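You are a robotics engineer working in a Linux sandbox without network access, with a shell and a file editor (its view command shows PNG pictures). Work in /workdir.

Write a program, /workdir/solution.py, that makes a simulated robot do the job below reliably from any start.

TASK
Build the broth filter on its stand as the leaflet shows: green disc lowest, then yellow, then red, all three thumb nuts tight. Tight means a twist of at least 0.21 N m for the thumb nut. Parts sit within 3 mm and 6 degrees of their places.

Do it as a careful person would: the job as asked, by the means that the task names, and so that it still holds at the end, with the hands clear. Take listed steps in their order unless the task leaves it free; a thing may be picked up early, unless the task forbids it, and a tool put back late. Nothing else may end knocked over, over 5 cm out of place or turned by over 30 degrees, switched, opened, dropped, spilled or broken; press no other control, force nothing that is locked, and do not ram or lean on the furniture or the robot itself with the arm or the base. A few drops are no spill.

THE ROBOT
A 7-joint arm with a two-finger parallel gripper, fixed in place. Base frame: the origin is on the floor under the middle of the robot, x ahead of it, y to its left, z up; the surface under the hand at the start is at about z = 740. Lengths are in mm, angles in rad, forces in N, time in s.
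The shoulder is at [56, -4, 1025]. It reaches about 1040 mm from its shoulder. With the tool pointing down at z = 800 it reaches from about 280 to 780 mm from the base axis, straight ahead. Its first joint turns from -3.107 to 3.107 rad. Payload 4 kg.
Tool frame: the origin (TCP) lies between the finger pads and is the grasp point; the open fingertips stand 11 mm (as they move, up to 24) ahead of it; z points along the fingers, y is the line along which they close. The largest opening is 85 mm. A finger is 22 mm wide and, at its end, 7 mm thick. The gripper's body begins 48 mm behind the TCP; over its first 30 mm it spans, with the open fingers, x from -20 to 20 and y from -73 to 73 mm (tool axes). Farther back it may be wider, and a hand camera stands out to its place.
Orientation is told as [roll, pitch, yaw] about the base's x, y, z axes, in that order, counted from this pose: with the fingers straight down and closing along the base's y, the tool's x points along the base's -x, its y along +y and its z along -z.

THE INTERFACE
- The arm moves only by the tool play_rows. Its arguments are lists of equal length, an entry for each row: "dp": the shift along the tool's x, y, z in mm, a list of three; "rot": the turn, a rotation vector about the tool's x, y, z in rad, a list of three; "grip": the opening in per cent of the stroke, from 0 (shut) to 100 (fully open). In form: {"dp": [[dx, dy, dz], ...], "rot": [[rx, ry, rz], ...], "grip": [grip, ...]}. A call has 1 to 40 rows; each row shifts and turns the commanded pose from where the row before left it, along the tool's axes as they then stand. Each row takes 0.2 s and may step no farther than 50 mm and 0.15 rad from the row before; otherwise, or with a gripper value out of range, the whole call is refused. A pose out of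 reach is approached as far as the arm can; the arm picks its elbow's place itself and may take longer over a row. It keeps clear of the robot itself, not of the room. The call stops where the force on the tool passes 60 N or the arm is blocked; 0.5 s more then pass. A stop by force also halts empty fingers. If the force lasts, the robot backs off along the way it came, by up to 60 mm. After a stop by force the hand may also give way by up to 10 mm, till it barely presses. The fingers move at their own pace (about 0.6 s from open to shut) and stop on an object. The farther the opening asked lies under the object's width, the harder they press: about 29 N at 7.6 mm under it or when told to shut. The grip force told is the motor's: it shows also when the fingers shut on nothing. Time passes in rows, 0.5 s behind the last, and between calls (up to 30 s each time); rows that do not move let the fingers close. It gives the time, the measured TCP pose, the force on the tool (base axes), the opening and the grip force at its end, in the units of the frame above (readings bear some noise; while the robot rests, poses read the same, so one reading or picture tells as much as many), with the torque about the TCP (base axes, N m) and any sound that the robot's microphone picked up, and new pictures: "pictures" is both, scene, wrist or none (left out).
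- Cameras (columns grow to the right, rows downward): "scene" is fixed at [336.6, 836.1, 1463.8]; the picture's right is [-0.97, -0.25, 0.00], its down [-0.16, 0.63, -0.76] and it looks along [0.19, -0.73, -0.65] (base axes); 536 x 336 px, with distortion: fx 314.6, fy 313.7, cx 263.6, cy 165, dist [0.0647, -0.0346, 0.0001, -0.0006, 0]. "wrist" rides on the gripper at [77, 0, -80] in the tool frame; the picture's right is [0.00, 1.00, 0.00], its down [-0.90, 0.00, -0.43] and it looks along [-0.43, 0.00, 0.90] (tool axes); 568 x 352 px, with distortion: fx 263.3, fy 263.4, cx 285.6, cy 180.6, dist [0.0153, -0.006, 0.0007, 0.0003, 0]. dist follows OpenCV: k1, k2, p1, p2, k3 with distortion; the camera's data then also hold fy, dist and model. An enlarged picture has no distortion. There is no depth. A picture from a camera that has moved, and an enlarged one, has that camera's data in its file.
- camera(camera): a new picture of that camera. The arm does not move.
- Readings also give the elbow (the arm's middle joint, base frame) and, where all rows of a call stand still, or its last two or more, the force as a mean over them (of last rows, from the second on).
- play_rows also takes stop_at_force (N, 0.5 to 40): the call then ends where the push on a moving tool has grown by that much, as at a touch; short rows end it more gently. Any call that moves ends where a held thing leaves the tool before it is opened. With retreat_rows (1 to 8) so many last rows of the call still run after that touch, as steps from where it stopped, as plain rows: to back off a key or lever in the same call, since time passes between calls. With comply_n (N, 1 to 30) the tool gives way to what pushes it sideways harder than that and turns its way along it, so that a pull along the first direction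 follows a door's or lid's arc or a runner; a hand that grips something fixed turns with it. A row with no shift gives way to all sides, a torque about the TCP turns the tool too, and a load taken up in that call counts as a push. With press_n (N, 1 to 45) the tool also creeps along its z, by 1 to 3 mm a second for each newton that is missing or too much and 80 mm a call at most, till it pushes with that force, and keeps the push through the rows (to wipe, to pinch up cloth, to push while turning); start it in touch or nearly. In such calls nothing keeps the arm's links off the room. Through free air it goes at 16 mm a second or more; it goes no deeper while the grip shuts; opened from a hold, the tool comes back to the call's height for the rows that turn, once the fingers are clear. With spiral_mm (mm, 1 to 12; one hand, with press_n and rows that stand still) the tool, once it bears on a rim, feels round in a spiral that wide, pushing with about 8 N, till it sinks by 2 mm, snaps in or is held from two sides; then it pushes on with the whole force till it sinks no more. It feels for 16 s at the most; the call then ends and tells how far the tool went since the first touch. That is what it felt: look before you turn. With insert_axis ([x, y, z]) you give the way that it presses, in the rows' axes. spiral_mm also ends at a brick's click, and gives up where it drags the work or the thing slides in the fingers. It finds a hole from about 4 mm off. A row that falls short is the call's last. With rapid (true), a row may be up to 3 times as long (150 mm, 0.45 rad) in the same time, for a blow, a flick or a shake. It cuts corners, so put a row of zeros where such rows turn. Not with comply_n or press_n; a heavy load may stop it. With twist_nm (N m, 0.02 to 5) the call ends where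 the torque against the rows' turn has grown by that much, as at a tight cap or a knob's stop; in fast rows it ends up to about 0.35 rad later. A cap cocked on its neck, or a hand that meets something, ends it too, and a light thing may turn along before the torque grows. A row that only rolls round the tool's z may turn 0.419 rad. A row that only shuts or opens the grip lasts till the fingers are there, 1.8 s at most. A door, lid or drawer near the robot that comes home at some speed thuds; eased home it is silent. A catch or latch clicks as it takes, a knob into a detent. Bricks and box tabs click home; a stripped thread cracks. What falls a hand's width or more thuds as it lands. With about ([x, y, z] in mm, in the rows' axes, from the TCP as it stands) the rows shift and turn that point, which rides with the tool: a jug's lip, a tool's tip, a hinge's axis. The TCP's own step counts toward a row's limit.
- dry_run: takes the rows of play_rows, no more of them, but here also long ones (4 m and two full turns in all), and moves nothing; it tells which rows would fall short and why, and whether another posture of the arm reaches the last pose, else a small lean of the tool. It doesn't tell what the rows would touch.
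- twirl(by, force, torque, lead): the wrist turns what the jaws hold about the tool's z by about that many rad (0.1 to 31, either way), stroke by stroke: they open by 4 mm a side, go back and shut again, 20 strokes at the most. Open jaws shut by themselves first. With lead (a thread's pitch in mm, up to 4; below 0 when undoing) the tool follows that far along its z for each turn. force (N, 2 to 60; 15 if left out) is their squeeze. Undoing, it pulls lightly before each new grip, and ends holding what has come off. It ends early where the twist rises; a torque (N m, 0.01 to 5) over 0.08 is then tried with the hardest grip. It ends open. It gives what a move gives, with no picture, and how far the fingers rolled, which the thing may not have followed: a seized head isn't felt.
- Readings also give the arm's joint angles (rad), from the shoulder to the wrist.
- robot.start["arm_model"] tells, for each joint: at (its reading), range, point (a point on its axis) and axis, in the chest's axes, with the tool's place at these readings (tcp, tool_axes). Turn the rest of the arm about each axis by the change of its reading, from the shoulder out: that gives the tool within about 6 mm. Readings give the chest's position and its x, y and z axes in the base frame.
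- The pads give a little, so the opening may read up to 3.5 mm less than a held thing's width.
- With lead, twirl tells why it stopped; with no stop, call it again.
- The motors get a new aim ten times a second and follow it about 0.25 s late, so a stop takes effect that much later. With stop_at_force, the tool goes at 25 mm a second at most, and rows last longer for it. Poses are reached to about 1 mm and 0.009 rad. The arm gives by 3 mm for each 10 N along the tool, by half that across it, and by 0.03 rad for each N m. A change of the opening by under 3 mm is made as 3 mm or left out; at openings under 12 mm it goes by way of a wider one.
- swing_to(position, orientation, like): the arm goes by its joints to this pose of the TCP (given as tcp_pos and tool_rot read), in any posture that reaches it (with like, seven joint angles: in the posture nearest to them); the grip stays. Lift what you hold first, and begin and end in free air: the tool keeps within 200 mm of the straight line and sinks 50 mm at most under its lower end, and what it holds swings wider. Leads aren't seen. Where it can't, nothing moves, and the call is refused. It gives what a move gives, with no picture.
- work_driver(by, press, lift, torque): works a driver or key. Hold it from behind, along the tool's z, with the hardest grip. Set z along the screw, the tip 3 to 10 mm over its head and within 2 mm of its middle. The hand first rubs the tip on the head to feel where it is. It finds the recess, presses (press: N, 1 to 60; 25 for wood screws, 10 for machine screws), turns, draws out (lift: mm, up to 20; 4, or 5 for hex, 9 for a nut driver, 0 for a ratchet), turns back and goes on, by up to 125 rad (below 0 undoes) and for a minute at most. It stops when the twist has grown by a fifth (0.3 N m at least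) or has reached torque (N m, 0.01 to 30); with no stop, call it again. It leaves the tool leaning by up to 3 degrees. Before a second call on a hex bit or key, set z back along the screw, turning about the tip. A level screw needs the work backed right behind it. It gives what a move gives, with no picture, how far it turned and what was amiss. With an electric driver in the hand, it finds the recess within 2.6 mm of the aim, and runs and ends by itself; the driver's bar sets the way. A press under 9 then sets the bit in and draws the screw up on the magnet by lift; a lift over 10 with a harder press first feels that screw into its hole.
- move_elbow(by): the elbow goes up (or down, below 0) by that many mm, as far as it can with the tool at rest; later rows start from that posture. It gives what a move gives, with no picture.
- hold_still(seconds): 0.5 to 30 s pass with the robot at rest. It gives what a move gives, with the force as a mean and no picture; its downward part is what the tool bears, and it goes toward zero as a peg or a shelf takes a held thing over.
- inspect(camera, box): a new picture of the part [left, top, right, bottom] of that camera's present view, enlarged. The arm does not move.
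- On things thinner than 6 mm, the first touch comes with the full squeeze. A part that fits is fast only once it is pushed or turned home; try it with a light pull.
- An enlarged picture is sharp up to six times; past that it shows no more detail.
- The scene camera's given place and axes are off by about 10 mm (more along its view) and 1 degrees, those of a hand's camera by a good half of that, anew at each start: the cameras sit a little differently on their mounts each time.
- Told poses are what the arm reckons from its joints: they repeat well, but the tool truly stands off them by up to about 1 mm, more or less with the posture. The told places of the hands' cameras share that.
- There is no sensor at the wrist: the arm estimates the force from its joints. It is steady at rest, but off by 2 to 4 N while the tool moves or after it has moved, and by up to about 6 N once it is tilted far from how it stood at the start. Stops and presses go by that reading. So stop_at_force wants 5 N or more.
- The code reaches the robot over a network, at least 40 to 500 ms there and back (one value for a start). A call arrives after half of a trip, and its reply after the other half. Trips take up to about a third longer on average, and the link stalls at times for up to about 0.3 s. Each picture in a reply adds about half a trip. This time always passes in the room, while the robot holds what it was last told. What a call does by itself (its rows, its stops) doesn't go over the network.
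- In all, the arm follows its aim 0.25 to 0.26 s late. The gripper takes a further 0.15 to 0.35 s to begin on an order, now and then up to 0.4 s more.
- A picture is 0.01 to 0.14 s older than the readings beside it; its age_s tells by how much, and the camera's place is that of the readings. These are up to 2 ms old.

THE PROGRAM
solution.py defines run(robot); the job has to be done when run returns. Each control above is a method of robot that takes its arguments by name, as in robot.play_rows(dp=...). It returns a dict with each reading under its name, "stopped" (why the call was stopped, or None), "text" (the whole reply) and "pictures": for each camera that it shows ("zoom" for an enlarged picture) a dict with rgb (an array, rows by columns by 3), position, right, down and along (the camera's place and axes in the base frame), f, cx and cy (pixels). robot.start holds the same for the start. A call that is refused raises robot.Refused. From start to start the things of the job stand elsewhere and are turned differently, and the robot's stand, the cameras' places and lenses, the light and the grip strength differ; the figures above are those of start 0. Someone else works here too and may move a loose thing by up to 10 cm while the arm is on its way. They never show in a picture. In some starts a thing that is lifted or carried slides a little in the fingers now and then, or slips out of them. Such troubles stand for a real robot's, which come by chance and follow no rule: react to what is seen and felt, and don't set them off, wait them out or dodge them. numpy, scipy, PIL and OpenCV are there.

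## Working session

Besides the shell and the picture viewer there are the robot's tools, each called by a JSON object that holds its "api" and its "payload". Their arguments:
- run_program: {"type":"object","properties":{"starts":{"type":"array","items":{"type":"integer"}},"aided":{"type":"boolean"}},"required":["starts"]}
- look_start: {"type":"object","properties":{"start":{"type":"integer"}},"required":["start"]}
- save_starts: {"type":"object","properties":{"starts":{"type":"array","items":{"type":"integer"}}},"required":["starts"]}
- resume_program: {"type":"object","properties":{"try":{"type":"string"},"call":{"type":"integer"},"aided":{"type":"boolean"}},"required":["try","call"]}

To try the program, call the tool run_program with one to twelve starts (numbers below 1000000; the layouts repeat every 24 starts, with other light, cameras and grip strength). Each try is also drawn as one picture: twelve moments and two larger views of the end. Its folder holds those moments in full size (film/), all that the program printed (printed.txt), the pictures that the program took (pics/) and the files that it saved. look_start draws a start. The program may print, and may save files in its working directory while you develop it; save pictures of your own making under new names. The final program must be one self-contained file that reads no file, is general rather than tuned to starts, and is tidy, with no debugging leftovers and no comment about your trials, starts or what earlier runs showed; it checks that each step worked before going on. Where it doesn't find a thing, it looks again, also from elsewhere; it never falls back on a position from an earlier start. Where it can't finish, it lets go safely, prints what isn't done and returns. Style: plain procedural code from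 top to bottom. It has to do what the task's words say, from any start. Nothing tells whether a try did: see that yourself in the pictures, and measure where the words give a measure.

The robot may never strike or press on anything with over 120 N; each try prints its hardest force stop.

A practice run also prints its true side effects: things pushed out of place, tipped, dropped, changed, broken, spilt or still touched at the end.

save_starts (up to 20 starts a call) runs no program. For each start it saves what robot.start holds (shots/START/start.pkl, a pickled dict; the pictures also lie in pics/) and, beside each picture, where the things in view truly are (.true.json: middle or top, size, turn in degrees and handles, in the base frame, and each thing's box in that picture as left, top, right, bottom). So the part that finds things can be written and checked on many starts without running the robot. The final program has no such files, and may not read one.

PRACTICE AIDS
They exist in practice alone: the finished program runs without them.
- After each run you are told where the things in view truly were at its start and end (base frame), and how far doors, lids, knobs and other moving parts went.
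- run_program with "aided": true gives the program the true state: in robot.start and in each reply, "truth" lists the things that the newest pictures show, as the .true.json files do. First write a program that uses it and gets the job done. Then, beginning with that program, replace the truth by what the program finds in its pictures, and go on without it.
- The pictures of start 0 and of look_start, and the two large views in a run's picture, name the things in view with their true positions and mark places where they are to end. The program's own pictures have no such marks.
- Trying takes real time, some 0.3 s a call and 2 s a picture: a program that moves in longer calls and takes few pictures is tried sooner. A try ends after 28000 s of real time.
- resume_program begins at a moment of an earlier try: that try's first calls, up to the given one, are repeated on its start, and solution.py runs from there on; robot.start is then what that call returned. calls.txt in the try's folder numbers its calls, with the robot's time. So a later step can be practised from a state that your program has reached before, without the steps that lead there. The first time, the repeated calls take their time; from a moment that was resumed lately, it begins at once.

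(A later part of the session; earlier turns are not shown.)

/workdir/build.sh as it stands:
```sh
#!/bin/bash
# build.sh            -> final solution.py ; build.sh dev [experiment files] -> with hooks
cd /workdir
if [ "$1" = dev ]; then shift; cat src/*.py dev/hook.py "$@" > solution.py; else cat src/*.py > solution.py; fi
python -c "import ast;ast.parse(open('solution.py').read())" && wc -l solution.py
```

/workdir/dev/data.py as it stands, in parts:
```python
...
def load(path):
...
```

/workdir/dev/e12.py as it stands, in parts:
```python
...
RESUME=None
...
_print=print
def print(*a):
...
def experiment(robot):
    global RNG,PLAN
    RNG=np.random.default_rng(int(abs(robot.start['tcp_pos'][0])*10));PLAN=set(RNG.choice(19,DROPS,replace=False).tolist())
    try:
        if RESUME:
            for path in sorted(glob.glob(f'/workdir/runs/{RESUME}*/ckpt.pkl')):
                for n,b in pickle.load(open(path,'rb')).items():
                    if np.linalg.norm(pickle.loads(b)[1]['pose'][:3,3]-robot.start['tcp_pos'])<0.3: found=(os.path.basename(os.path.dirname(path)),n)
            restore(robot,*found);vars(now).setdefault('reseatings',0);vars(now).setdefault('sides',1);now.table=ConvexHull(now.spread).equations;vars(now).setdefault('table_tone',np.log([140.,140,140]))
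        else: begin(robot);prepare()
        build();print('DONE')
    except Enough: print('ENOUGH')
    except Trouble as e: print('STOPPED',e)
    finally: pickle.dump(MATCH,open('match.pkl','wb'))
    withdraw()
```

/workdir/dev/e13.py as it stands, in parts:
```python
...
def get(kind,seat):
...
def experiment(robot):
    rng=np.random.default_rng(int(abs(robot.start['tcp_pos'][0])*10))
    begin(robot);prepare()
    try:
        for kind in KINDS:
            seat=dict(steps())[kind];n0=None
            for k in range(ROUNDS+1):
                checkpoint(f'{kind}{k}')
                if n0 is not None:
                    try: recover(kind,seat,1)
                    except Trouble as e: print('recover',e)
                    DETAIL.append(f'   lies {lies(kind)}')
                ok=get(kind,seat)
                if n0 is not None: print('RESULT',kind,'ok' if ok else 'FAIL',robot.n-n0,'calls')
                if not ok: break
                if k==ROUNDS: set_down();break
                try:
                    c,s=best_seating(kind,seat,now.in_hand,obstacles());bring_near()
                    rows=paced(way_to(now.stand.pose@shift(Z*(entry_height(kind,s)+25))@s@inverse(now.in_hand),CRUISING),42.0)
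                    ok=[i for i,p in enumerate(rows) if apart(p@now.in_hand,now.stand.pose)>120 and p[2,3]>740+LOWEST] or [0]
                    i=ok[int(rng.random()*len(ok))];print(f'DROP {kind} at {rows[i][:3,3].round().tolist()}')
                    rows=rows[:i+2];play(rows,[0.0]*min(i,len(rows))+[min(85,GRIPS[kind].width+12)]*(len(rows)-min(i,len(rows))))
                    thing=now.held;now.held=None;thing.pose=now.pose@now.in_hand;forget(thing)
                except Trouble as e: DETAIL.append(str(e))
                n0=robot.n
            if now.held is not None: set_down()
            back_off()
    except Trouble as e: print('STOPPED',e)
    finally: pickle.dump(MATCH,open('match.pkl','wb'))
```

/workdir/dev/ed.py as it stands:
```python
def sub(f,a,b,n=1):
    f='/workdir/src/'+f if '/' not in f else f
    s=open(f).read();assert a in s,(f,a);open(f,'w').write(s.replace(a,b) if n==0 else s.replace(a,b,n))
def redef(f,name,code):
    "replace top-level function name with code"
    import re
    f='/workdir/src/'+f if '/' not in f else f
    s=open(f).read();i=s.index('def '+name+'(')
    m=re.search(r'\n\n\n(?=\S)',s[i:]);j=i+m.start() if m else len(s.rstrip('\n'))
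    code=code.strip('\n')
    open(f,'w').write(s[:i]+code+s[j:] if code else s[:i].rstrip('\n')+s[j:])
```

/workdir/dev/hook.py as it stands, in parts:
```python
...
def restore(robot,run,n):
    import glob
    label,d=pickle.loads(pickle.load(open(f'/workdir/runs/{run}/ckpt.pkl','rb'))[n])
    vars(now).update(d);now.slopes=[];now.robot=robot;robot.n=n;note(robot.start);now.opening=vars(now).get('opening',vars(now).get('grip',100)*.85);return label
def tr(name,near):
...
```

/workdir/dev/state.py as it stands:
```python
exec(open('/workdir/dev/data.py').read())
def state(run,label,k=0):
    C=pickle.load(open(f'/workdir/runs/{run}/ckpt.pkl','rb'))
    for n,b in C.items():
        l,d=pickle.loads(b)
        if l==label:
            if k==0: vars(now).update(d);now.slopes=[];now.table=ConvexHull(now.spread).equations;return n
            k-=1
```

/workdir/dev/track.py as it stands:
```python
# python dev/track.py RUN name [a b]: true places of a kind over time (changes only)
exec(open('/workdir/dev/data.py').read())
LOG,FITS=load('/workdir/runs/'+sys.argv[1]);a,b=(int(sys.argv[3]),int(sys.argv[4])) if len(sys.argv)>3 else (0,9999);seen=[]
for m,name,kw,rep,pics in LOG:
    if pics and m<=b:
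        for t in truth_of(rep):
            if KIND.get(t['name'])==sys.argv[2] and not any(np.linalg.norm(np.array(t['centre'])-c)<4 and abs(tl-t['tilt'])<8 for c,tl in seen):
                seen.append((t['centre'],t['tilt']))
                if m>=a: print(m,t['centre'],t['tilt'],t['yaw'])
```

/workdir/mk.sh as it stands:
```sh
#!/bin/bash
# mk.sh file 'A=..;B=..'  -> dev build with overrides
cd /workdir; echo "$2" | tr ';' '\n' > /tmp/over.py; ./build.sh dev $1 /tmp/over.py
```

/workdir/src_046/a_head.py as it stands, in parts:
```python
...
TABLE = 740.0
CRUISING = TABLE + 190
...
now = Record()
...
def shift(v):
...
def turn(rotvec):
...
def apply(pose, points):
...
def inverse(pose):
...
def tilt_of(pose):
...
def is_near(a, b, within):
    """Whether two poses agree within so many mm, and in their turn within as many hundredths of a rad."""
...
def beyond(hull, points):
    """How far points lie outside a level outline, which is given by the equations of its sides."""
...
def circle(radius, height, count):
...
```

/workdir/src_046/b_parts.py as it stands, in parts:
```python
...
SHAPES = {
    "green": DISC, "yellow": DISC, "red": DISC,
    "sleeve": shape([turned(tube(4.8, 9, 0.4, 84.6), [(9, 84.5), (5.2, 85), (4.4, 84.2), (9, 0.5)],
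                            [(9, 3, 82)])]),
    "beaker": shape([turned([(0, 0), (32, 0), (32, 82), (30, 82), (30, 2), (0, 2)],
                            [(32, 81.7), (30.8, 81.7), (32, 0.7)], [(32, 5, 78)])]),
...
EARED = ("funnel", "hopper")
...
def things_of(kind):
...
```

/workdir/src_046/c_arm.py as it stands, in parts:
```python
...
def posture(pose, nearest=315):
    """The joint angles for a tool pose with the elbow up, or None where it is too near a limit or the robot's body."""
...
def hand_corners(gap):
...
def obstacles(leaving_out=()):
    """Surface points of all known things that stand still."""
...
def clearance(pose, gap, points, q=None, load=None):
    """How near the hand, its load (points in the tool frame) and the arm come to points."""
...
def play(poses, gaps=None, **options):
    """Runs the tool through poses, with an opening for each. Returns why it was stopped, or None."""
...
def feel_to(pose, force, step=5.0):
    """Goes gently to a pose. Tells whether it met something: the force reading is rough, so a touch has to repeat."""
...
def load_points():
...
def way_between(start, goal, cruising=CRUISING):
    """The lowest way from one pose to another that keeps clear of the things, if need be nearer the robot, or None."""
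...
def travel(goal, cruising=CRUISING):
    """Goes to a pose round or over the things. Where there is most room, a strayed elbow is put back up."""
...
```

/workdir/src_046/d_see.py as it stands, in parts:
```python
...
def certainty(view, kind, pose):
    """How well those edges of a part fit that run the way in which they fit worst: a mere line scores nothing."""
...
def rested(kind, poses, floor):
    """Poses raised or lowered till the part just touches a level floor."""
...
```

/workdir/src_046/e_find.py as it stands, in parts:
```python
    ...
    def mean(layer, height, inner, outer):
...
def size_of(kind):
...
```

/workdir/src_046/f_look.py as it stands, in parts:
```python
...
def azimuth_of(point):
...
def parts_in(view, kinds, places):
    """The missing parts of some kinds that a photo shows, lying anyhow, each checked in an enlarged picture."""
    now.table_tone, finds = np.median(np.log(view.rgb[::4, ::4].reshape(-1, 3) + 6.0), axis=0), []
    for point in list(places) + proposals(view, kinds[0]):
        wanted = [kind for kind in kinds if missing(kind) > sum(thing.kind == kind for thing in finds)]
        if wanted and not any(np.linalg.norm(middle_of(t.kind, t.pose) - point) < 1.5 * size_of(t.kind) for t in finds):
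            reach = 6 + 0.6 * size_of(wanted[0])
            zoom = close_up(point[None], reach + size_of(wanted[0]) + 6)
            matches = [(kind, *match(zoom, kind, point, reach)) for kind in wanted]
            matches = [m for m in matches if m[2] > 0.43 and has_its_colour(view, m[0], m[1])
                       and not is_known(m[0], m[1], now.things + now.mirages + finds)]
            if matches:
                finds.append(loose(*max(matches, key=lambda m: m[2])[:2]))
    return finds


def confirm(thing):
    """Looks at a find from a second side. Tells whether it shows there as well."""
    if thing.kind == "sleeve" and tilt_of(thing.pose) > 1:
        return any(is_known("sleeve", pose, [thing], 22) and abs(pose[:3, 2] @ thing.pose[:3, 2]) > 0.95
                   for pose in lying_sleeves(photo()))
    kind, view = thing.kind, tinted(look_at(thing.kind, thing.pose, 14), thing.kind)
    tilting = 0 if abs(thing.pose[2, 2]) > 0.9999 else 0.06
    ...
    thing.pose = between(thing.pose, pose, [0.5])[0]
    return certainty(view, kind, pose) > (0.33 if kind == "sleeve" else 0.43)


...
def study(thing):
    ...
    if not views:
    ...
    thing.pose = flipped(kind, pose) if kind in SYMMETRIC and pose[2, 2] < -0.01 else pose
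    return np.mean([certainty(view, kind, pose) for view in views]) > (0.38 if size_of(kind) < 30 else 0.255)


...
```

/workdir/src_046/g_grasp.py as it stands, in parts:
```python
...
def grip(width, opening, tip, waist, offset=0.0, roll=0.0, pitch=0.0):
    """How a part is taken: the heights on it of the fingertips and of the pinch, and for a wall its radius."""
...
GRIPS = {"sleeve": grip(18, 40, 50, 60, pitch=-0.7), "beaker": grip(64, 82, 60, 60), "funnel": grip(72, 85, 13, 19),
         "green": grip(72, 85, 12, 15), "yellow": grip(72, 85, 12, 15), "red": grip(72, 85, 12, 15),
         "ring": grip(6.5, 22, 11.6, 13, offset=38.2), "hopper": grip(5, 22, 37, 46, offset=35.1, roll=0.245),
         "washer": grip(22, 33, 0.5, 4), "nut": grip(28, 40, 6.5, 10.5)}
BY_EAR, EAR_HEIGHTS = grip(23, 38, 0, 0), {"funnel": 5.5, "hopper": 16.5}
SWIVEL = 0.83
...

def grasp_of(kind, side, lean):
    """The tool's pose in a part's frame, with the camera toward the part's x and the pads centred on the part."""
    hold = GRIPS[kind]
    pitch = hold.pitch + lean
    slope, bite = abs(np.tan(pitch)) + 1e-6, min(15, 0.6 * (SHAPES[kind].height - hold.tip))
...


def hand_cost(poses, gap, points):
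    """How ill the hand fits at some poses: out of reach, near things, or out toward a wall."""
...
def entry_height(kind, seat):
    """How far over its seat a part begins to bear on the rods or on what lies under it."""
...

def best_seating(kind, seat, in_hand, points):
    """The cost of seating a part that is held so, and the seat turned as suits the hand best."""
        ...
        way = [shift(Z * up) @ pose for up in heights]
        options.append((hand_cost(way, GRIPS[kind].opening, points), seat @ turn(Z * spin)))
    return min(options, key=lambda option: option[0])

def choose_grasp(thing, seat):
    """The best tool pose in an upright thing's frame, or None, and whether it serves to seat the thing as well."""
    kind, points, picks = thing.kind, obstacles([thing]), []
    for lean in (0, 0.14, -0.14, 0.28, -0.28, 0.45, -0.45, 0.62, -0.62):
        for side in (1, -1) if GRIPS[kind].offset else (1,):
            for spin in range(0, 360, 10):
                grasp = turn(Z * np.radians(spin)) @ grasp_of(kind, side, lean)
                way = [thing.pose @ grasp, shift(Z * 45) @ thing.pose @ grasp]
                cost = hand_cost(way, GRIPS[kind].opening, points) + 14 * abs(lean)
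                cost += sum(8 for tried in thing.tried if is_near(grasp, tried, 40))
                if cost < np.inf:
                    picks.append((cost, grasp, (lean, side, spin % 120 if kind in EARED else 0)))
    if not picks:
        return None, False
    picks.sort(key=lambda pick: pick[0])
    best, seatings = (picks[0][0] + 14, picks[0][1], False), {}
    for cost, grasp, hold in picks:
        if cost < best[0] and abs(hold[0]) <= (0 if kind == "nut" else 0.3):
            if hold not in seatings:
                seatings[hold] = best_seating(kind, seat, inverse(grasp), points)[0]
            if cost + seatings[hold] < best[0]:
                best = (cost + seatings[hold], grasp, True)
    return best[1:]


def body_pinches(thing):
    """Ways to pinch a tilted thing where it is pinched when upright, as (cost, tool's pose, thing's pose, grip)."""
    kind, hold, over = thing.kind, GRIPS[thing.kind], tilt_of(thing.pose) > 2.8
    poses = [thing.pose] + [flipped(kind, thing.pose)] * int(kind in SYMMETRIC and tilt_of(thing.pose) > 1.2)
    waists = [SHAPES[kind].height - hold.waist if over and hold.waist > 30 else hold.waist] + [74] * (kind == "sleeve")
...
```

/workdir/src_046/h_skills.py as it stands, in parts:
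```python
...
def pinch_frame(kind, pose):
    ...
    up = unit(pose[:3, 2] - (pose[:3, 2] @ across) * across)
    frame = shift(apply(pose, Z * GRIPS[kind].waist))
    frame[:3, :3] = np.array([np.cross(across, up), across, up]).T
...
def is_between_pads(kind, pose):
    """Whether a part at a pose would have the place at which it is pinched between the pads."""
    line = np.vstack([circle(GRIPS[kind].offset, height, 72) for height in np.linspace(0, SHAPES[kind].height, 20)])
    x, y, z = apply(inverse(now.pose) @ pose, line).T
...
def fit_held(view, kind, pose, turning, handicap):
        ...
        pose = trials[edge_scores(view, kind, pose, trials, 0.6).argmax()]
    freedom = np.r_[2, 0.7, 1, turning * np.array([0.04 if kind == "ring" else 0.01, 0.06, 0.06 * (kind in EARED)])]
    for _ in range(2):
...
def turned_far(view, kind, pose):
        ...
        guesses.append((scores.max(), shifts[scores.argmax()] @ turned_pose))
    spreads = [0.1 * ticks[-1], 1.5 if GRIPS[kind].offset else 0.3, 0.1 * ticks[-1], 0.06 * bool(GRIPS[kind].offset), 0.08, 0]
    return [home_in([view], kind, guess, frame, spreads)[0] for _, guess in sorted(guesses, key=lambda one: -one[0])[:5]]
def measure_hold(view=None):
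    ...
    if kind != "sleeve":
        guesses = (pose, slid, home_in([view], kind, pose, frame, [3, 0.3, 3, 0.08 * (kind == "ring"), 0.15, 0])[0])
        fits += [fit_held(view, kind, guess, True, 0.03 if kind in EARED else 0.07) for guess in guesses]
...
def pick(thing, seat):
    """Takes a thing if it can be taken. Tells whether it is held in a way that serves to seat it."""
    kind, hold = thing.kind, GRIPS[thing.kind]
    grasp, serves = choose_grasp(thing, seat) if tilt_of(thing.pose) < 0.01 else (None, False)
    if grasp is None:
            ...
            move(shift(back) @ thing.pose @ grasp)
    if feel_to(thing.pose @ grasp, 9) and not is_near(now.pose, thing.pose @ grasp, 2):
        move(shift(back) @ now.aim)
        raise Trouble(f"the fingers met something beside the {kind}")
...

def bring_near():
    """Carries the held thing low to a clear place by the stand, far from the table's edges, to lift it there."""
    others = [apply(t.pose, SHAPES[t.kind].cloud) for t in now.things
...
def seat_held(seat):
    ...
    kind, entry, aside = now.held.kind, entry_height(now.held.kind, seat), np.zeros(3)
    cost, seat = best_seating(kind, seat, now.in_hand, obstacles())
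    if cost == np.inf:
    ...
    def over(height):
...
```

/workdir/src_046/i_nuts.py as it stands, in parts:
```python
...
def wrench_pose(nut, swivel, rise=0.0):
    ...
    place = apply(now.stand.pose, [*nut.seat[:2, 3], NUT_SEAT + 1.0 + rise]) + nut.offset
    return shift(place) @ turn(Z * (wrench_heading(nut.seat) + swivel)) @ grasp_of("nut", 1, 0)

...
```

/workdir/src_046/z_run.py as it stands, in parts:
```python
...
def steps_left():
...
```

```bash
cd /workdir && python - <<'E'
exec(open('dev/ed.py').read())
g='g_grasp.py';h='h_skills.py'
sub(g,'''"ring": grip(6.5, 22, 11.6, 13, offset=38.2), "hopper"''','''"ring": grip(83, 85, 6, 12), "hopper"''')
sub(g,'''BY_EAR, EAR_HEIGHTS''','''BY_WALL = grip(6.5, 22, 11.6, 13, offset=38.2)
BY_EAR, EAR_HEIGHTS''')
sub(g,'''def grasp_of(kind, side, lean):
    """The tool's pose in a part's frame, with the camera toward the part's x and the pads centred on the part."""
    hold = GRIPS[kind]
''','''def grasp_of(kind, hold, side=1, lean=0.0):
    """The tool's pose in a part's frame, with the camera toward the part's x and the pads centred on the part."""
''')
sub('i_nuts.py','grasp_of("nut", 1, 0)','grasp_of("nut", GRIPS["nut"])')
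sub(g,'''def hand_cost(''','''def way_in(thing, hold, grasp):
    """The tool's poses up to a grasp. Round a part that all but fills the jaws, one finger goes first and nudges it."""
    tool = thing.pose @ grasp
    if hold.opening > hold.width + 4:
        return [tool]
    across, up, level = tool[:3, 1], thing.pose[:3, 2], SHAPES[thing.kind].height - 4.5
    pivot = apply(thing.pose, Z * level) + across * hold.width / 2
    entered = shift(up * (level - hold.tip - 1)) @ tool
    rolled = shift(pivot) @ turn(0.09 * np.cross(up, across)) @ shift(-pivot) @ entered
    return [shift(2.5 * across + 8 * up) @ rolled, shift(2.5 * across) @ rolled, shift(-2.5 * across) @ rolled,
            shift(-3 * across) @ entered, shift(-2 * across) @ tool]


def hand_cost(''')
sub(g,'def best_seating(kind, seat, in_hand, points):','def best_seating(kind, hold, seat, in_hand, points):')
sub(g,'hand_cost(way, GRIPS[kind].opening, points), seat','hand_cost(way, hold.opening, points), seat')
redef(g,'choose_grasp','''
def choose_grasp(thing, seat):
    """The best tool pose in an upright thing's frame, or None, its grip, and whether it serves to seat the thing."""
    kind, points, picks = thing.kind, obstacles([thing]), []
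    for hold in [GRIPS[kind]] + [BY_WALL] * (kind == "ring"):
        for lean, side, spin in product((0, 0.14, -0.14, 0.28, -0.28, 0.45, -0.45, 0.62, -0.62),
                                        (1, -1) if hold.offset else (1,), range(0, 360, 10)):
            grasp = turn(Z * np.radians(spin)) @ grasp_of(kind, hold, side, lean)
            way = way_in(thing, hold, grasp)[::-1][::3] + [shift(Z * 45) @ thing.pose @ grasp]
            cost = hand_cost(way, hold.opening, points) + 14 * abs(lean) + 12 * (hold is BY_WALL)
            cost += sum(8 for tried in thing.tried if is_near(grasp, tried, 30))
            if cost < np.inf:
                picks.append((cost, grasp, hold, (lean, side, spin % 120 if kind in EARED else 0, hold.width)))
    if not picks:
        return None, None, False
    picks.sort(key=lambda pick: pick[0])
    best, seatings = (picks[0][0] + 14, *picks[0][1:3], False), {}
    for cost, grasp, hold, manner in picks:
        if cost < best[0] and abs(manner[0]) <= (0 if kind == "nut" else 0.3):
            if manner not in seatings:
                seatings[manner] = best_seating(kind, hold, seat, inverse(grasp), points)[0]
            if cost + seatings[manner] < best[0]:
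                best = (cost + seatings[manner], grasp, hold, True)
    return best[1:]
''')
sub(g,'is_near(grasp, tried, 30)','is_near(grasp, tried, 40)')
sub(g,'''    kind, hold, over = thing.kind, GRIPS[thing.kind], tilt_of(thing.pose) > 2.8
''','''    kind, over = thing.kind, tilt_of(thing.pose) > 2.8
    hold = BY_WALL if kind == "ring" else GRIPS[kind]
''')
sub(h,'Z * GRIPS[kind].waist','Z * now.grip.waist')
sub(h,'circle(GRIPS[kind].offset,','circle(now.grip.offset,')
sub(h,'0.04 if kind == "ring" else 0.01','0.04 if now.grip is BY_WALL else 0.01')
sub(h,'1.5 if GRIPS[kind].offset else 0.3, 0.1 * ticks[-1], 0.06 * bool(GRIPS[kind].offset)','1.5 if now.grip.offset else 0.3, 0.1 * ticks[-1], 0.06 * bool(now.grip.offset)')
sub(h,'0.08 * (kind == "ring")','0.08 * (now.grip is BY_WALL)')
sub(h,'''    kind, hold = thing.kind, GRIPS[thing.kind]
    grasp, serves = choose_grasp(thing, seat) if tilt_of(thing.pose) < 0.01 else (None, False)''','''    kind = thing.kind
    grasp, hold, serves = choose_grasp(thing, seat) if tilt_of(thing.pose) < 0.01 else (None, None, False)''')
sub(h,'            grasp, serves = choose_grasp(thing, seat)','            grasp, hold, serves = choose_grasp(thing, seat)')
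sub(h,'''    if feel_to(thing.pose @ grasp, 9) and not is_near(now.pose, thing.pose @ grasp, 2):
''','''    *before, tool = way_in(thing, hold, grasp)
    play([pose for pose in before for _ in range(2)])
    if feel_to(tool, 9) and not is_near(now.pose, tool, 2):
''')
sub(h,'best_seating(kind, seat, now.in_hand, obstacles())','best_seating(kind, now.grip, seat, now.in_hand, obstacles())')
redef(h,'bring_near','''
def bring_near(goal):
    """Carries the held thing low to a clear place by the stand, far from the table's edges, to lift it there."""
    others = [apply(t.pose, SHAPES[t.kind].cloud) for t in now.things
              if t.kind in GRIPS and t.seat is None and t is not now.held]
    others = np.vstack(others + [now.stand.pose[:3, 3] + Z * 35])
    height = others[:, 2].max() + 25 - (np.vstack([load_points(), hand_corners(now.gap)]) @ now.pose[2, :3]).min()
    places = np.vstack([circle(radius, 0, 24) for radius in (190, 230)]) + now.stand.pose[:3, 3]
    cost = (np.maximum(0, 170 + beyond(now.table, places))
            + 0.5 * np.maximum(0, 60 - cKDTree(others[:, :2]).query(places[:, :2])[0])
            + 0.5 * np.linalg.norm((places - now.pose[:3, 3])[:, :2], axis=1)
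            + 0.5 * np.linalg.norm((places - goal[:3, 3])[:, :2], axis=1))
    for place in places[np.argsort(cost)[:8]] if max(height, now.pose[2, 3]) < CRUISING - 15 else ():
        for pose in (goal.copy(), turn(Z * (azimuth_of(place) - azimuth_of(now.pose[:3, 3]))) @ now.aim):
            pose[:3, 3] = [*place[:2], height]
            if posture(pose) is not None and clearance(pose, now.gap, obstacles(), posture(pose), load_points()) > 22:
                way = way_between(now.aim, pose, height)
                if way and max(step[2, 3] for step in way) < height + 50:
                    return travel(pose, height)
''')
sub(h,'    bring_near()\n','    bring_near(over(entry + 25))\n')
f='f_look.py'
sub(f,'''m[2] > 0.43 and has''','''m[2] > LEAST_CERTAINTY.get(m[0], 0.43) and has''')
sub(f,'''> (0.33 if kind == "sleeve" else 0.43)''','''> LEAST_CERTAINTY.get(kind, 0.43)''')
sub(f,'''BIG = (''','''LEAST_CERTAINTY = {"sleeve": 0.33, "beaker": 0.31, "funnel": 0.36}
BIG = (''')
sub(f,'''    return np.mean([certainty(view, kind, pose) for view in views]) > (0.38 if size_of(kind) < 30 else 0.255)''','''    return (np.mean([certainty(view, kind, pose) for view in views]) > (0.38 if size_of(kind) < 30 else 0.255)
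            and rested(kind, pose, TABLE)[2, 3] < pose[2, 3] + 6)''')
sub('dev/e12.py','best_seating(kind,seat,now.in_hand,obstacles())\n        bring_near();','best_seating(kind,now.grip,seat,now.in_hand,obstacles())\n        bring_near(now.stand.pose@shift(Z*(entry_height(kind,s)+25))@s@inverse(now.in_hand));')
sub('dev/e13.py','best_seating(kind,seat,now.in_hand,obstacles());bring_near()','best_seating(kind,now.grip,seat,now.in_hand,obstacles());bring_near(now.stand.pose@shift(Z*(entry_height(kind,s)+25))@s@inverse(now.in_hand))')
E
sed -n 60,109p src/a_head.py | grep -A4 'def is_near\|def apart'; grep '^== 5 ' runs/046_start6[0-6]/detail.txt runs/046_start59/detail.txt; ./mk.sh dev/e12.py 'RESUME="046";LAST=11;DROPS=0'
```

```text
def apart(a, b):
    """The level distance between two poses."""
    return np.linalg.norm(a[:2, 3] - b[:2, 3])


def is_near(a, b, within):
    """Whether two poses agree within so many mm, and in their turn within as many hundredths of a rad."""
    return max(np.linalg.norm(a[:3, 3] - b[:3, 3]), 100 * np.linalg.norm(turn_between(a, b))) < within


runs/046_start60/detail.txt:== 5 call 149 t 307.4
runs/046_start61/detail.txt:== 5 call 178 t 389.3
runs/046_start62/detail.txt:== 5 call 201 t 457.7
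runs/046_start64/detail.txt:== 5 call 166 t 380.3
runs/046_start65/detail.txt:== 5 call 279 t 600.4
runs/046_start66/detail.txt:== 5 call 174 t 345.8
runs/046_start59/detail.txt:== 5 call 223 t 541.2
2465 solution.py
```

{"api": "resume_program", "payload": {"try": "046_start60", "call": 149, "aided": true}}

```text
start 60: the program crashed; ended at 308 s after 0 calls; force stops 0; side effects: none; picture: runs/047_start60/film.png
truly, at the start (base frame, mm): filter stand middle [530.0, -176.0, 874.0], turned 77.0 degrees; steel beaker middle [374.0, -262.0, 781.0], turned 178.0 degrees; funnel plate middle [345.0, -401.0, 753.0], turned -92.0 degrees; seal ring middle [334.0, -163.0, 749.0], turned -173.0 degrees; fine filter disc middle [475.0, 193.0, 753.0], turned -102.0 degrees; seal ring middle [448.0, 92.0, 749.0], turned -90.0 degrees; medium filter disc middle [336.0, 66.0, 753.0], turned 145.0 degrees; seal ring middle [370.0, 221.0, 749.0], turned -83.0 degrees; coarse filter disc middle [501.0, -12.0, 753.0], turned -174.0 degrees; seal ring middle [724.0, -38.0, 749.0], turned 85.0 degrees; filter hopper middle [524.0, -389.0, 769.0], turned -165.0 degrees; long sleeve middle [383.0, -613.0, 794.0], turned -90.0 degrees; thick washer middle [594.0, -541.0, 744.0], turned 7.0 degrees; long sleeve middle [438.0, -613.0, 794.0], turned -90.0 degrees; thick washer middle [341.0, -664.0, 744.0], turned -75.0 degrees; long sleeve middle [493.0, -613.0, 794.0], turned -90.0 degrees
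truly, at the end (base frame, mm): filter stand middle [530.0, -176.0, 874.0], turned 77.0 degrees; steel beaker middle [545.0, -179.0, 799.0], turned -156.0 degrees; funnel plate middle [557.0, -165.0, 862.0], turned -43.0 degrees; seal ring middle [334.0, -163.0, 749.0], turned -173.0 degrees; fine filter disc middle [475.0, 193.0, 753.0], turned -102.0 degrees; seal ring middle [448.0, 92.0, 749.0], turned -90.0 degrees; medium filter disc middle [336.0, 66.0, 753.0], turned 145.0 degrees; seal ring middle [370.0, 221.0, 749.0], turned -83.0 degrees; coarse filter disc middle [501.0, -12.0, 753.0], turned -174.0 degrees; seal ring middle [724.0, -38.0, 749.0], turned 85.0 degrees; filter hopper middle [524.0, -389.0, 769.0], turned -165.0 degrees; long sleeve middle [471.0, -161.0, 806.0], turned 180.0 degrees; thick washer middle [594.0, -541.0, 744.0], turned 7.0 degrees; long sleeve middle [566.0, -251.0, 806.0], turned -11.0 degrees; thick washer middle [341.0, -664.0, 744.0], turned -75.0 degrees; long sleeve middle [597.0, -124.0, 806.0], turned -80.0 degrees
Traceback (most recent call last):
  File "solution.py", line 2388, in run
    try: (globals().get('experiment') or _run)(Spy(robot))
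         ~~~~~~~~~~~~~~~~~~~~~~~~~~~~~~~~~~~~~^^^^^^^^^^^^
  File "solution.py", line 2456, in experiment
    restore(robot,*found);vars(now).setdefault('reseatings',0);vars(now).setdefault('sides',1);now.table=ConvexHull(now.spread).equations;vars(now).setdefault('table_tone',np.log([140.,140,140]))
                   ^^^^^
UnboundLocalError: cannot access local variable 'found' where it is not associated with a value

During handling of the above exception, another exception occurred:

Traceback (most recent call last):
  File "solution.py", line 2389, in run
    except Exception as e: print(repr(e),[f'{f.name}:{f.lineno}' for f in traceback.extract_tb(e.__traceback__)])
                           ~~~~~^^^^^^^^^^^^^^^^^^^^^^^^^^^^^^^^^^^^^^^^^^^^^^^^^^^^^^^^^^^^^^^^^^^^^^^^^^^^^^^^^
  File "solution.py", line 2414, in print
    _print(f'#{now.robot.n}',*a);DETAIL.append('!! '+' '.join(map(str,a)))
               ^^^^^^^^^
AttributeError: 'types.SimpleNamespace' object has no attribute 'robot'
```

```bash
cd /workdir && python - <<'E'
exec(open('dev/ed.py').read())
s=open('dev/e12.py').read()
a=s.index("            for path in sorted(glob.glob(f'/workdir/runs/{RESUME}");b=s.index("            restore(robot,*found)")
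s=s[:a]+"""            d,*found=min((np.linalg.norm(pickle.loads(b)[1]['pose'][:3,3]-robot.start['tcp_pos']),os.path.basename(os.path.dirname(path)),n) for path in glob.glob(f'/workdir/runs/{RESUME}*/ckpt.pkl') for n,b in pickle.load(open(path,'rb')).items())
            _print('resume',found,round(d,1))
"""+s[b:]
open('dev/e12.py','w').write(s)
E
./mk.sh dev/e12.py 'RESUME="046_start60";LAST=11;DROPS=0'; sed -n '148,151p' runs/046_start60/calls.txt | cut -c1-150; python dev/seg.py 046_start60 147 150
```

```text
2464 solution.py
148 307.4 s play_rows
149 307.6 s inspect
150 314.1 s play_rows
151 314.2 s inspect
#147 t306.2 n1  p[544.8, -179.7, 875.8] F[1.1, -0.8, 0.2] g84.8 q3=0.119
#148 t307.4 n3  p[544.7, -179.6, 914.4] F[1.2, -0.3, -3.3] g84.8 q3=0.122
fit#149 funnel q0.51 e0.53 at [545.6, -178.9, 848.6] moved [-0.2, 0.0, -0.4]
== 5 call 149 t 307.4
#150 t314.1 n15  p[329.3, -200.6, 822.9] F[1.4, -1.1, -0.2] g21.6 q3=0.143
```

{"api": "resume_program", "payload": {"try": "046_start60", "call": 149, "aided": true}}

```text
start 60: the program ran to its end; ended at 308 s after 0 calls; force stops 0; side effects: none; picture: runs/048_start60/film.png
truly, at the start (base frame, mm): filter stand middle [530.0, -176.0, 874.0], turned 77.0 degrees; steel beaker middle [374.0, -262.0, 781.0], turned 178.0 degrees; funnel plate middle [345.0, -401.0, 753.0], turned -92.0 degrees; seal ring middle [334.0, -163.0, 749.0], turned -173.0 degrees; fine filter disc middle [475.0, 193.0, 753.0], turned -102.0 degrees; seal ring middle [448.0, 92.0, 749.0], turned -90.0 degrees; medium filter disc middle [336.0, 66.0, 753.0], turned 145.0 degrees; seal ring middle [370.0, 221.0, 749.0], turned -83.0 degrees; coarse filter disc middle [501.0, -12.0, 753.0], turned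 -174.0 degrees; seal ring middle [724.0, -38.0, 749.0], turned 85.0 degrees; filter hopper middle [524.0, -389.0, 769.0], turned -165.0 degrees; long sleeve middle [383.0, -613.0, 794.0], turned -90.0 degrees; thick washer middle [594.0, -541.0, 744.0], turned 7.0 degrees; long sleeve middle [438.0, -613.0, 794.0], turned -90.0 degrees; thick washer middle [341.0, -664.0, 744.0], turned -75.0 degrees; long sleeve middle [493.0, -613.0, 794.0], turned -90.0 degrees
truly, at the end (base frame, mm): filter stand middle [530.0, -176.0, 874.0], turned 77.0 degrees; steel beaker middle [545.0, -179.0, 799.0], turned -156.0 degrees; funnel plate middle [557.0, -165.0, 862.0], turned -43.0 degrees; seal ring middle [334.0, -163.0, 749.0], turned -173.0 degrees; fine filter disc middle [475.0, 193.0, 753.0], turned -102.0 degrees; seal ring middle [448.0, 92.0, 749.0], turned -90.0 degrees; medium filter disc middle [336.0, 66.0, 753.0], turned 145.0 degrees; seal ring middle [370.0, 221.0, 749.0], turned -83.0 degrees; coarse filter disc middle [501.0, -12.0, 753.0], turned -174.0 degrees; seal ring middle [724.0, -38.0, 749.0], turned 85.0 degrees; filter hopper middle [524.0, -389.0, 769.0], turned -165.0 degrees; long sleeve middle [471.0, -161.0, 806.0], turned 180.0 degrees; thick washer middle [594.0, -541.0, 744.0], turned 7.0 degrees; long sleeve middle [566.0, -251.0, 806.0], turned -11.0 degrees; thick washer middle [341.0, -664.0, 744.0], turned -75.0 degrees; long sleeve middle [597.0, -124.0, 806.0], turned -80.0 degrees
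resume ['046_start60', 149] 0.5
#149 TypeError("unsupported operand type(s) for *: 'types.SimpleNamespace' and 'float'") ['run:2388', 'experiment:2455', 'restore:2401']
#149 cpu 0 calls 1
```

```bash
cd /workdir && sed -i "s/;now.opening=vars(now).get('opening',vars(now).get('grip',100)\*.85);return label/;now.opening=d['opening'];return label/" dev/hook.py && grep -c "d\['opening'\]" dev/hook.py && ./mk.sh dev/e12.py 'RESUME="046_start60";LAST=11;DROPS=0' && cat > /tmp/t.py <<'E'
exec(open('/workdir/dev/state.py').read())
import time
for s in (57,58,59,60,61,62,64,65,66):
    state(f'046_start{s}',5);out=[]
    for t in things_of('ring'):
        t0=time.time();g,h,sv=choose_grasp(t,steps_left()[0][1]);out.append(f"r{np.linalg.norm(t.pose[:2,3]):.0f} w{h.width} lean{180-np.degrees(tilt_of(g)):.0f} {sv} {time.time()-t0:.1f}s")
    print(s,out)
E
python /tmp/t.py
```

```text
1
2464 solution.py
57 ['r527 w83 lean0 True 4.2s', 'r502 w83 lean0 True 3.1s', 'r776 w83 lean8 False 2.4s', 'r368 w83 lean8 False 3.3s']
58 ['r535 w83 lean0 True 4.0s', 'r476 w83 lean0 True 3.0s', 'r721 w83 lean0 True 2.2s', 'r372 w83 lean8 False 3.3s']
59 ['r466 w83 lean0 True 3.0s', 'r520 w83 lean0 True 4.4s', 'r720 w83 lean0 True 2.4s', 'r408 w83 lean8 False 3.6s']
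60 ['r727 w83 lean0 True 2.8s', 'r432 w83 lean0 True 2.8s', 'r459 w83 lean0 True 3.2s', 'r374 w83 lean8 False 2.8s']
61 ['r692 w83 lean0 True 2.9s', 'r523 w83 lean0 True 2.9s', 'r531 w83 lean0 True 3.8s', 'r357 w6.5 lean8 True 2.7s']
62 ['r594 w83 lean0 True 3.9s', 'r556 w83 lean0 True 2.7s', 'r783 w83 lean16 False 2.0s', 'r467 w83 lean0 True 4.0s']
64 ['r569 w83 lean0 True 4.1s', 'r439 w83 lean0 True 3.7s', 'r519 w83 lean0 True 3.1s', 'r772 w83 lean8 False 2.4s']
65 ['r633 w83 lean0 True 3.2s', 'r465 w83 lean0 True 3.9s', 'r412 w83 lean0 True 2.6s', 'r342 w83 lean8 False 2.0s']
66 ['r562 w83 lean0 True 4.4s', 'r425 w83 lean0 True 3.2s', 'r493 w83 lean0 True 3.0s', 'r770 w83 lean16 False 2.5s']
```

{"api": "resume_program", "payload": {"try": "046_start60", "call": 149, "aided": true}}

```text
start 60: the program ran to its end; ended at 559 s after 158 calls; force stops 0; side effects: none; picture: runs/049_start60/film.png
truly, at the start (base frame, mm): filter stand middle [530.0, -176.0, 874.0], turned 77.0 degrees; steel beaker middle [374.0, -262.0, 781.0], turned 178.0 degrees; funnel plate middle [345.0, -401.0, 753.0], turned -92.0 degrees; seal ring middle [334.0, -163.0, 749.0], turned -173.0 degrees; fine filter disc middle [475.0, 193.0, 753.0], turned -102.0 degrees; seal ring middle [448.0, 92.0, 749.0], turned -90.0 degrees; medium filter disc middle [336.0, 66.0, 753.0], turned 145.0 degrees; seal ring middle [370.0, 221.0, 749.0], turned -83.0 degrees; coarse filter disc middle [501.0, -12.0, 753.0], turned -174.0 degrees; seal ring middle [724.0, -38.0, 749.0], turned 85.0 degrees; filter hopper middle [524.0, -389.0, 769.0], turned -165.0 degrees; long sleeve middle [383.0, -613.0, 794.0], turned -90.0 degrees; thick washer middle [594.0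, -541.0, 744.0], turned 7.0 degrees; long sleeve middle [438.0, -613.0, 794.0], turned -90.0 degrees; thick washer middle [341.0, -664.0, 744.0], turned -75.0 degrees; long sleeve middle [493.0, -613.0, 794.0], turned -90.0 degrees
truly, at the end (base frame, mm): filter stand middle [530.0, -176.0, 874.0], turned 77.0 degrees; steel beaker middle [545.0, -179.0, 799.0], turned -156.0 degrees; funnel plate middle [557.0, -165.0, 862.0], turned -43.0 degrees; seal ring middle [544.0, -180.0, 934.0], turned 172.0 degrees; seal ring middle [545.0, -179.0, 905.0], turned -105.0 degrees; seal ring middle [544.0, -179.0, 876.0], turned -107.0 degrees; coarse filter disc middle [544.0, -180.0, 949.0], turned 133.0 degrees; seal ring middle [544.0, -180.0, 963.0], turned 162.0 degrees; filter hopper middle [524.0, -389.0, 769.0], turned -165.0 degrees; long sleeve middle [471.0, -161.0, 806.0], turned 180.0 degrees; thick washer middle [594.0, -541.0, 744.0], turned 7.0 degrees; long sleeve middle [566.0, -251.0, 806.0], turned -11.0 degrees; thick washer middle [341.0, -664.0, 744.0], turned -75.0 degrees; long sleeve middle [597.0, -124.0, 806.0], turned -80.0 degrees; thick washer middle [296.0, -525.0, 744.0], turned -164.0 degrees; thumb nut middle [334.0, -609.0, 748.0], turned -91.0 degrees
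resume ['046_start60', 149] 0.5
#305 ENOUGH
#307 cpu 39 calls 159
```

```bash
cd /workdir; python dev/seg.py 049_start60 149 186 | cut -c1-175; python dev/track.py 049_start60 ring 149 400 | head -24; cat dev/stackall.py | head -20
```

```text
#150 t314.2 n15  p[337.2, -163.1, 809.5] F[1.6, -0.3, -1.2] g84.8 q3=0.169
fit#151 ring q0.64 e0.74 at [335.4, -163.3, 740.0] moved [0.0, -0.0, 0.0]
#152 t315.6 n3  p[336.5, -163.2, 778.5] F[1.1, 0.3, -1.5] g84.8 q3=0.148
fit#153 ring q0.51 e0.76 at [335.5, -163.0, 740.0] moved [0.2, -0.2, 0.0]
#154 t318.0 n8  p[338.2, -160.5, 765.8] F[0.8, 0.4, 0.0] g84.8 q3=0.145
#155 t319.1 n3 {'saf': 9} p[337.8, -160.7, 758.3] F[0.9, 0.8, 1.5] g84.8 q3=0.138
#156 t320.8 n1  p[337.9, -160.8, 758.6] F[1.2, 0.8, 1.8] g82.9 q3=0.14
#157 t322.2 n4  p[338.1, -160.9, 793.9] F[1.6, 0.1, -2.8] g82.9 q3=0.166
fit#158 ring q0.72 e0.77 at [337.1, -159.5, 774.9] moved [0.0, -0.0, 0.1] turn [-0.1, -0.0, -0.0]
#159 t326.4 n14  p[345.5, -411.7, 798.1] F[-0.1, -0.2, 0.3] g82.9 q3=0.246
fit#160 ring q0.69 e0.76 at [345.0, -410.4, 779.2] moved [0.0, -0.0, 0.0] turn [-0.1, 0.0, 0.0]
#161 t328.1 n1  p[345.4, -410.8, 789.5] F[-0.3, 0.5, -1.1] g82.9 q3=0.244
#162 t330.3 n8 {'saf': 7} p[345.5, -411.4, 758.5] F[0.1, -0.1, 2.0] g82.9 q3=0.234
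#163 t331.7 n1  p[345.5, -411.3, 758.5] F[0.0, 0.2, 0.7] g85.1 q3=0.234
#164 t332.9 n3  p[345.0, -411.7, 795.4] F[0.6, -0.8, -1.9] g85.1 q3=0.243
#165 t342.4 n30  p[371.7, 221.9, 809.0] F[1.7, -0.2, 0.6] g85.1 q3=-0.136
fit#166 ring q0.45 e0.65 at [371.2, 221.6, 740.0] moved [0.2, 0.1, 0.0]
#167 t343.7 n3  p[371.5, 221.3, 776.9] F[1.2, 0.5, -0.5] g85.1 q3=-0.115
fit#168 ring q0.55 e0.68 at [370.8, 221.8, 740.0] moved [0.1, 0.2, 0.0]
#169 t346.1 n8  p[371.0, 224.5, 764.4] F[1.6, 1.9, -1.5] g85.1 q3=-0.101
#170 t347.3 n3 {'saf': 9} p[371.0, 223.6, 757.9] F[0.9, 0.4, -1.4] g85.1 q3=-0.096
#171 t348.9 n1  p[371.2, 223.7, 758.1] F[0.1, 0.3, 1.1] g82.9 q3=-0.096
#172 t350.3 n4  p[370.6, 223.4, 792.7] F[1.0, -0.4, -2.6] g82.9 q3=-0.117
fit#173 ring q0.71 e0.74 at [370.0, 223.9, 773.9] moved [0.0, -0.0, 0.0]
#174 t353.6 n9  p[497.2, 3.7, 841.9] F[1.1, 0.4, -2.4] g82.9 q3=-0.016
#175 t357.2 n14  p[547.0, -179.6, 919.2] F[0.8, 0.0, -0.7] g82.9 q3=0.058
fit#176 ring q0.67 e0.74 at [546.7, -178.7, 900.7] moved [-0.0, 0.0, -0.0] turn [-0.1, 0.0, 0.0]
fit#176 funnel q0.51 e0.52 at [545.1, -178.7, 849.0] moved [-0.2, 0.2, 0.0] turn [-0.0, 0.0, 0.2]
fit#177 funnel q0.48 e0.51 at [545.4, -178.9, 849.0] moved [0.1, -0.0, 0.0] turn [-0.0, 0.0, 0.1]
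#178 t359.0 n1  p[546.0, -180.3, 905.3] F[0.9, -0.3, -0.3] g82.9 q3=0.051
#179 t359.8 n1  p[545.8, -179.3, 897.2] F[0.7, -0.3, -1.5] g82.9 q3=0.051
#180 t361.5 n6 {'saf': 8} p[545.8, -179.4, 885.3] F[2.1, 0.3, 1.8] g82.9 q3=0.054
#181 t362.7 n3  p[545.6, -179.4, 886.2] F[1.7, 0.0, -0.3] g82.9 q3=0.052
#182 t364.0 n1  p[545.7, -179.5, 886.3] F[1.7, 0.0, 0.0] g85.1 q3=0.052
#183 t365.2 n3  p[546.4, -180.2, 923.8] F[1.0, 0.2, -1.5] g85.1 q3=0.056
fit#184 ring q0.69 e0.75 at [545.5, -178.4, 866.7] moved [-0.3, -0.0, -0.6] turn [-0.2, 0.3, 0.0]
== 6 call 184 t 365.2
#185 t371.0 n18  p[476.3, 192.2, 820.9] F[-0.3, 0.4, -0.1] g85.1 q3=0.204
fit#186 green q0.64 e0.63 at [476.6, 193.2, 740.0] moved [0.3, 0.1, 0.0]
158 [336.0, -160.0, 784.0] 0 -173.0
160 [344.0, -411.0, 789.0] 0 -173.0
166 [344.0, -410.0, 749.0] 0 -173.0
173 [369.0, 223.0, 784.0] 0 -83.0
176 [546.0, -179.0, 910.0] 0 -107.0
184 [544.0, -179.0, 876.0] 0 -107.0
212 [448.0, 94.0, 784.0] 0 -91.0
215 [545.0, -179.0, 938.0] 0 -104.0
223 [545.0, -179.0, 905.0] 0 -104.0
254 [347.0, -409.0, 784.0] 0 -174.0
257 [545.0, -179.0, 968.0] 0 172.0
265 [544.0, -180.0, 934.0] 0 172.0
293 [724.0, -41.0, 784.0] 0 86.0
297 [545.0, -180.0, 997.0] 0 162.0
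305 [544.0, -180.0, 963.0] 0 162.0
# true stack offsets + stand place at every picture where they change
exec(open('/workdir/dev/stackrep.py').read().split('for path in')[0])
path='/workdir/runs/'+sys.argv[1];LOG,FITS=load(path);last=None;hi=int(sys.argv[2]) if len(sys.argv)>2 else 9999
for m,name,kw,rep,pics in LOG:
    if pics and m<=hi and len(stack_of(truth_of(rep)) or [])>0:
        s=stack_of(truth_of(rep))
        if s:
            ax,st=s
            line=f'{ax[:2,3].round(0).tolist()} '+' '.join(f'{k[:3]}{d[0]:+d}{d[1]:+d}/{tl}@{ft[0]:.0f}' for z,k,d,tl,ft in st if k!='beaker')
            if line!=last: print(m,line)
            last=line
```

```bash
cd /workdir && sed -i 's/12 \* (hold is BY_WALL)/20 * (hold is BY_WALL)/' src/g_grasp.py && python dev/track.py 046_start61 stand; python dev/track.py 046_start59 stand;python dev/track.py 046_start65 stand; python dev/seg.py 046_start61 418 446 | cut -c1-200
```

```text
0 [381.0, 331.0, 874.0] 0 -45.0
437 [376.0, 335.0, 874.0] 0 -50.0
439 [371.0, 333.0, 875.0] 1 -46.0
533 [367.0, 332.0, 874.0] 0 -46.0
0 [489.0, 293.0, 874.0] 0 -39.0
541 [485.0, 293.0, 874.0] 0 -39.0
0 [486.0, -94.0, 874.0] 0 -91.0
#418 t819.1 n1  p[424.1, 373.6, 1026.5] F[0.5, 0.1, 0.6] g34.8 q3=0.225
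#419 t820.0 n1  p[424.8, 373.6, 1053.4] F[1.8, 2.1, -0.5] g34.8 q3=0.225
== 17 call 419 t 820.0
#420 t826.5 n24  p[657.8, -53.8, 818.2] F[0.8, 0.5, 1.0] g39.5 q3=-0.19
fit#421 nut q0.45 e0.55 at [657.5, -53.6, 740.0] moved [0.0, 0.0, 0.0]
#422 t828.0 n3  p[657.5, -53.4, 786.4] F[-0.7, -0.3, 0.0] g39.5 q3=-0.19
fit#423 nut q0.45 e0.58 at [657.5, -53.6, 740.0] moved [-0.0, 0.0, 0.0]
#424 t829.8 n5 {'saf': 9} p[657.7, -53.3, 769.2] F[0.5, -0.1, 2.0] g39.5 q3=-0.188
#425 t831.0 n1  p[657.7, -53.4, 769.4] F[0.4, -0.2, 2.3] g27.2 q3=-0.188
#426 t833.1 n4  p[657.4, -53.5, 803.4] F[0.3, -1.4, 0.3] g27.2 q3=-0.199
fit#427 nut q0.48 e0.49 at [657.1, -54.3, 774.1] moved [0.0, -0.5, 0.1] turn [-0.2, -0.2, -0.0]
#428 t836.6 n10  p[533.5, 158.8, 823.2] F[0.1, 1.2, 0.5] g27.2 q3=-0.298
#429 t843.0 n25  p[298.2, 341.6, 1061.4] F[-0.5, 1.1, 1.2] g27.2 q3=-0.113
fit#430 nut q0.51 e0.62 at [296.0, 340.8, 1030.8] moved [0.2, 0.1, 0.1] turn [0.3, 0.3, 0.0]
fit#430 rods q0.57 e0.55 at [370.9, 321.1, 740.0] moved [0.3, 0.1, 0.0]
#431 t845.2 n1  p[299.9, 344.0, 1049.9] F[0.6, 0.0, -1.4] g27.2 q3=-0.113
#432 t846.0 n1  p[300.3, 343.0, 1041.5] F[2.0, 0.9, 2.1] g27.2 q3=-0.115
#433 t847.6 n5 {'saf': 12} p[299.4, 342.4, 1036.1] F[-0.6, -0.9, 11.9] g27.2 q3=-0.115
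#434 t864.4 n2 {'press_n': 8, 'spiral_mm': 5, } p[292.8, 345.3, 1030.6] F[-6.9, 1.2, 7.3] g26.8 q3=-0.126
#435 t867.8 n14  p[295.1, 348.6, 1031.5] F[-15.9, 4.8, 9.3] g26.8 q3=0.141
#436 t870.0 n1  p[293.8, 349.9, 1030.4] F[0.8, 1.2, 2.3] g35.2 q3=0.14
#438 t873.5 n14  p[297.9, 343.7, 1029.2] F[-5.9, 6.9, 1.6] g36.0 q3=-0.157
fit#439 hopper q0.22 e0.46 at [364.8, 324.3, 965.6] moved [-0.7, 0.1, 0.3] turn [-0.0, -0.0, -0.3]
fit#439 nut q0.18 e0.14 at [291.5, 346.2, 999.4] moved [0.0, 0.0, -0.1]
!! nut: the nut is not on its rod; trying again.
#440 t875.3 n3  p[300.7, 340.1, 1064.8] F[0.5, 0.9, -0.3] g35.2 q3=-0.155
#441 t879.5 n16  p[364.0, 334.3, 1128.6] F[0.6, 2.2, -1.4] g35.2 q3=0.199
#443 t883.8 n18  p[321.8, 278.6, 1120.2] F[-1.0, 0.7, 1.1] g35.2 q3=0.023
#445 t886.2 n8  p[364.9, 311.3, 1130.2] F[0.4, -0.7, 0.4] g35.2 q3=0.152
```

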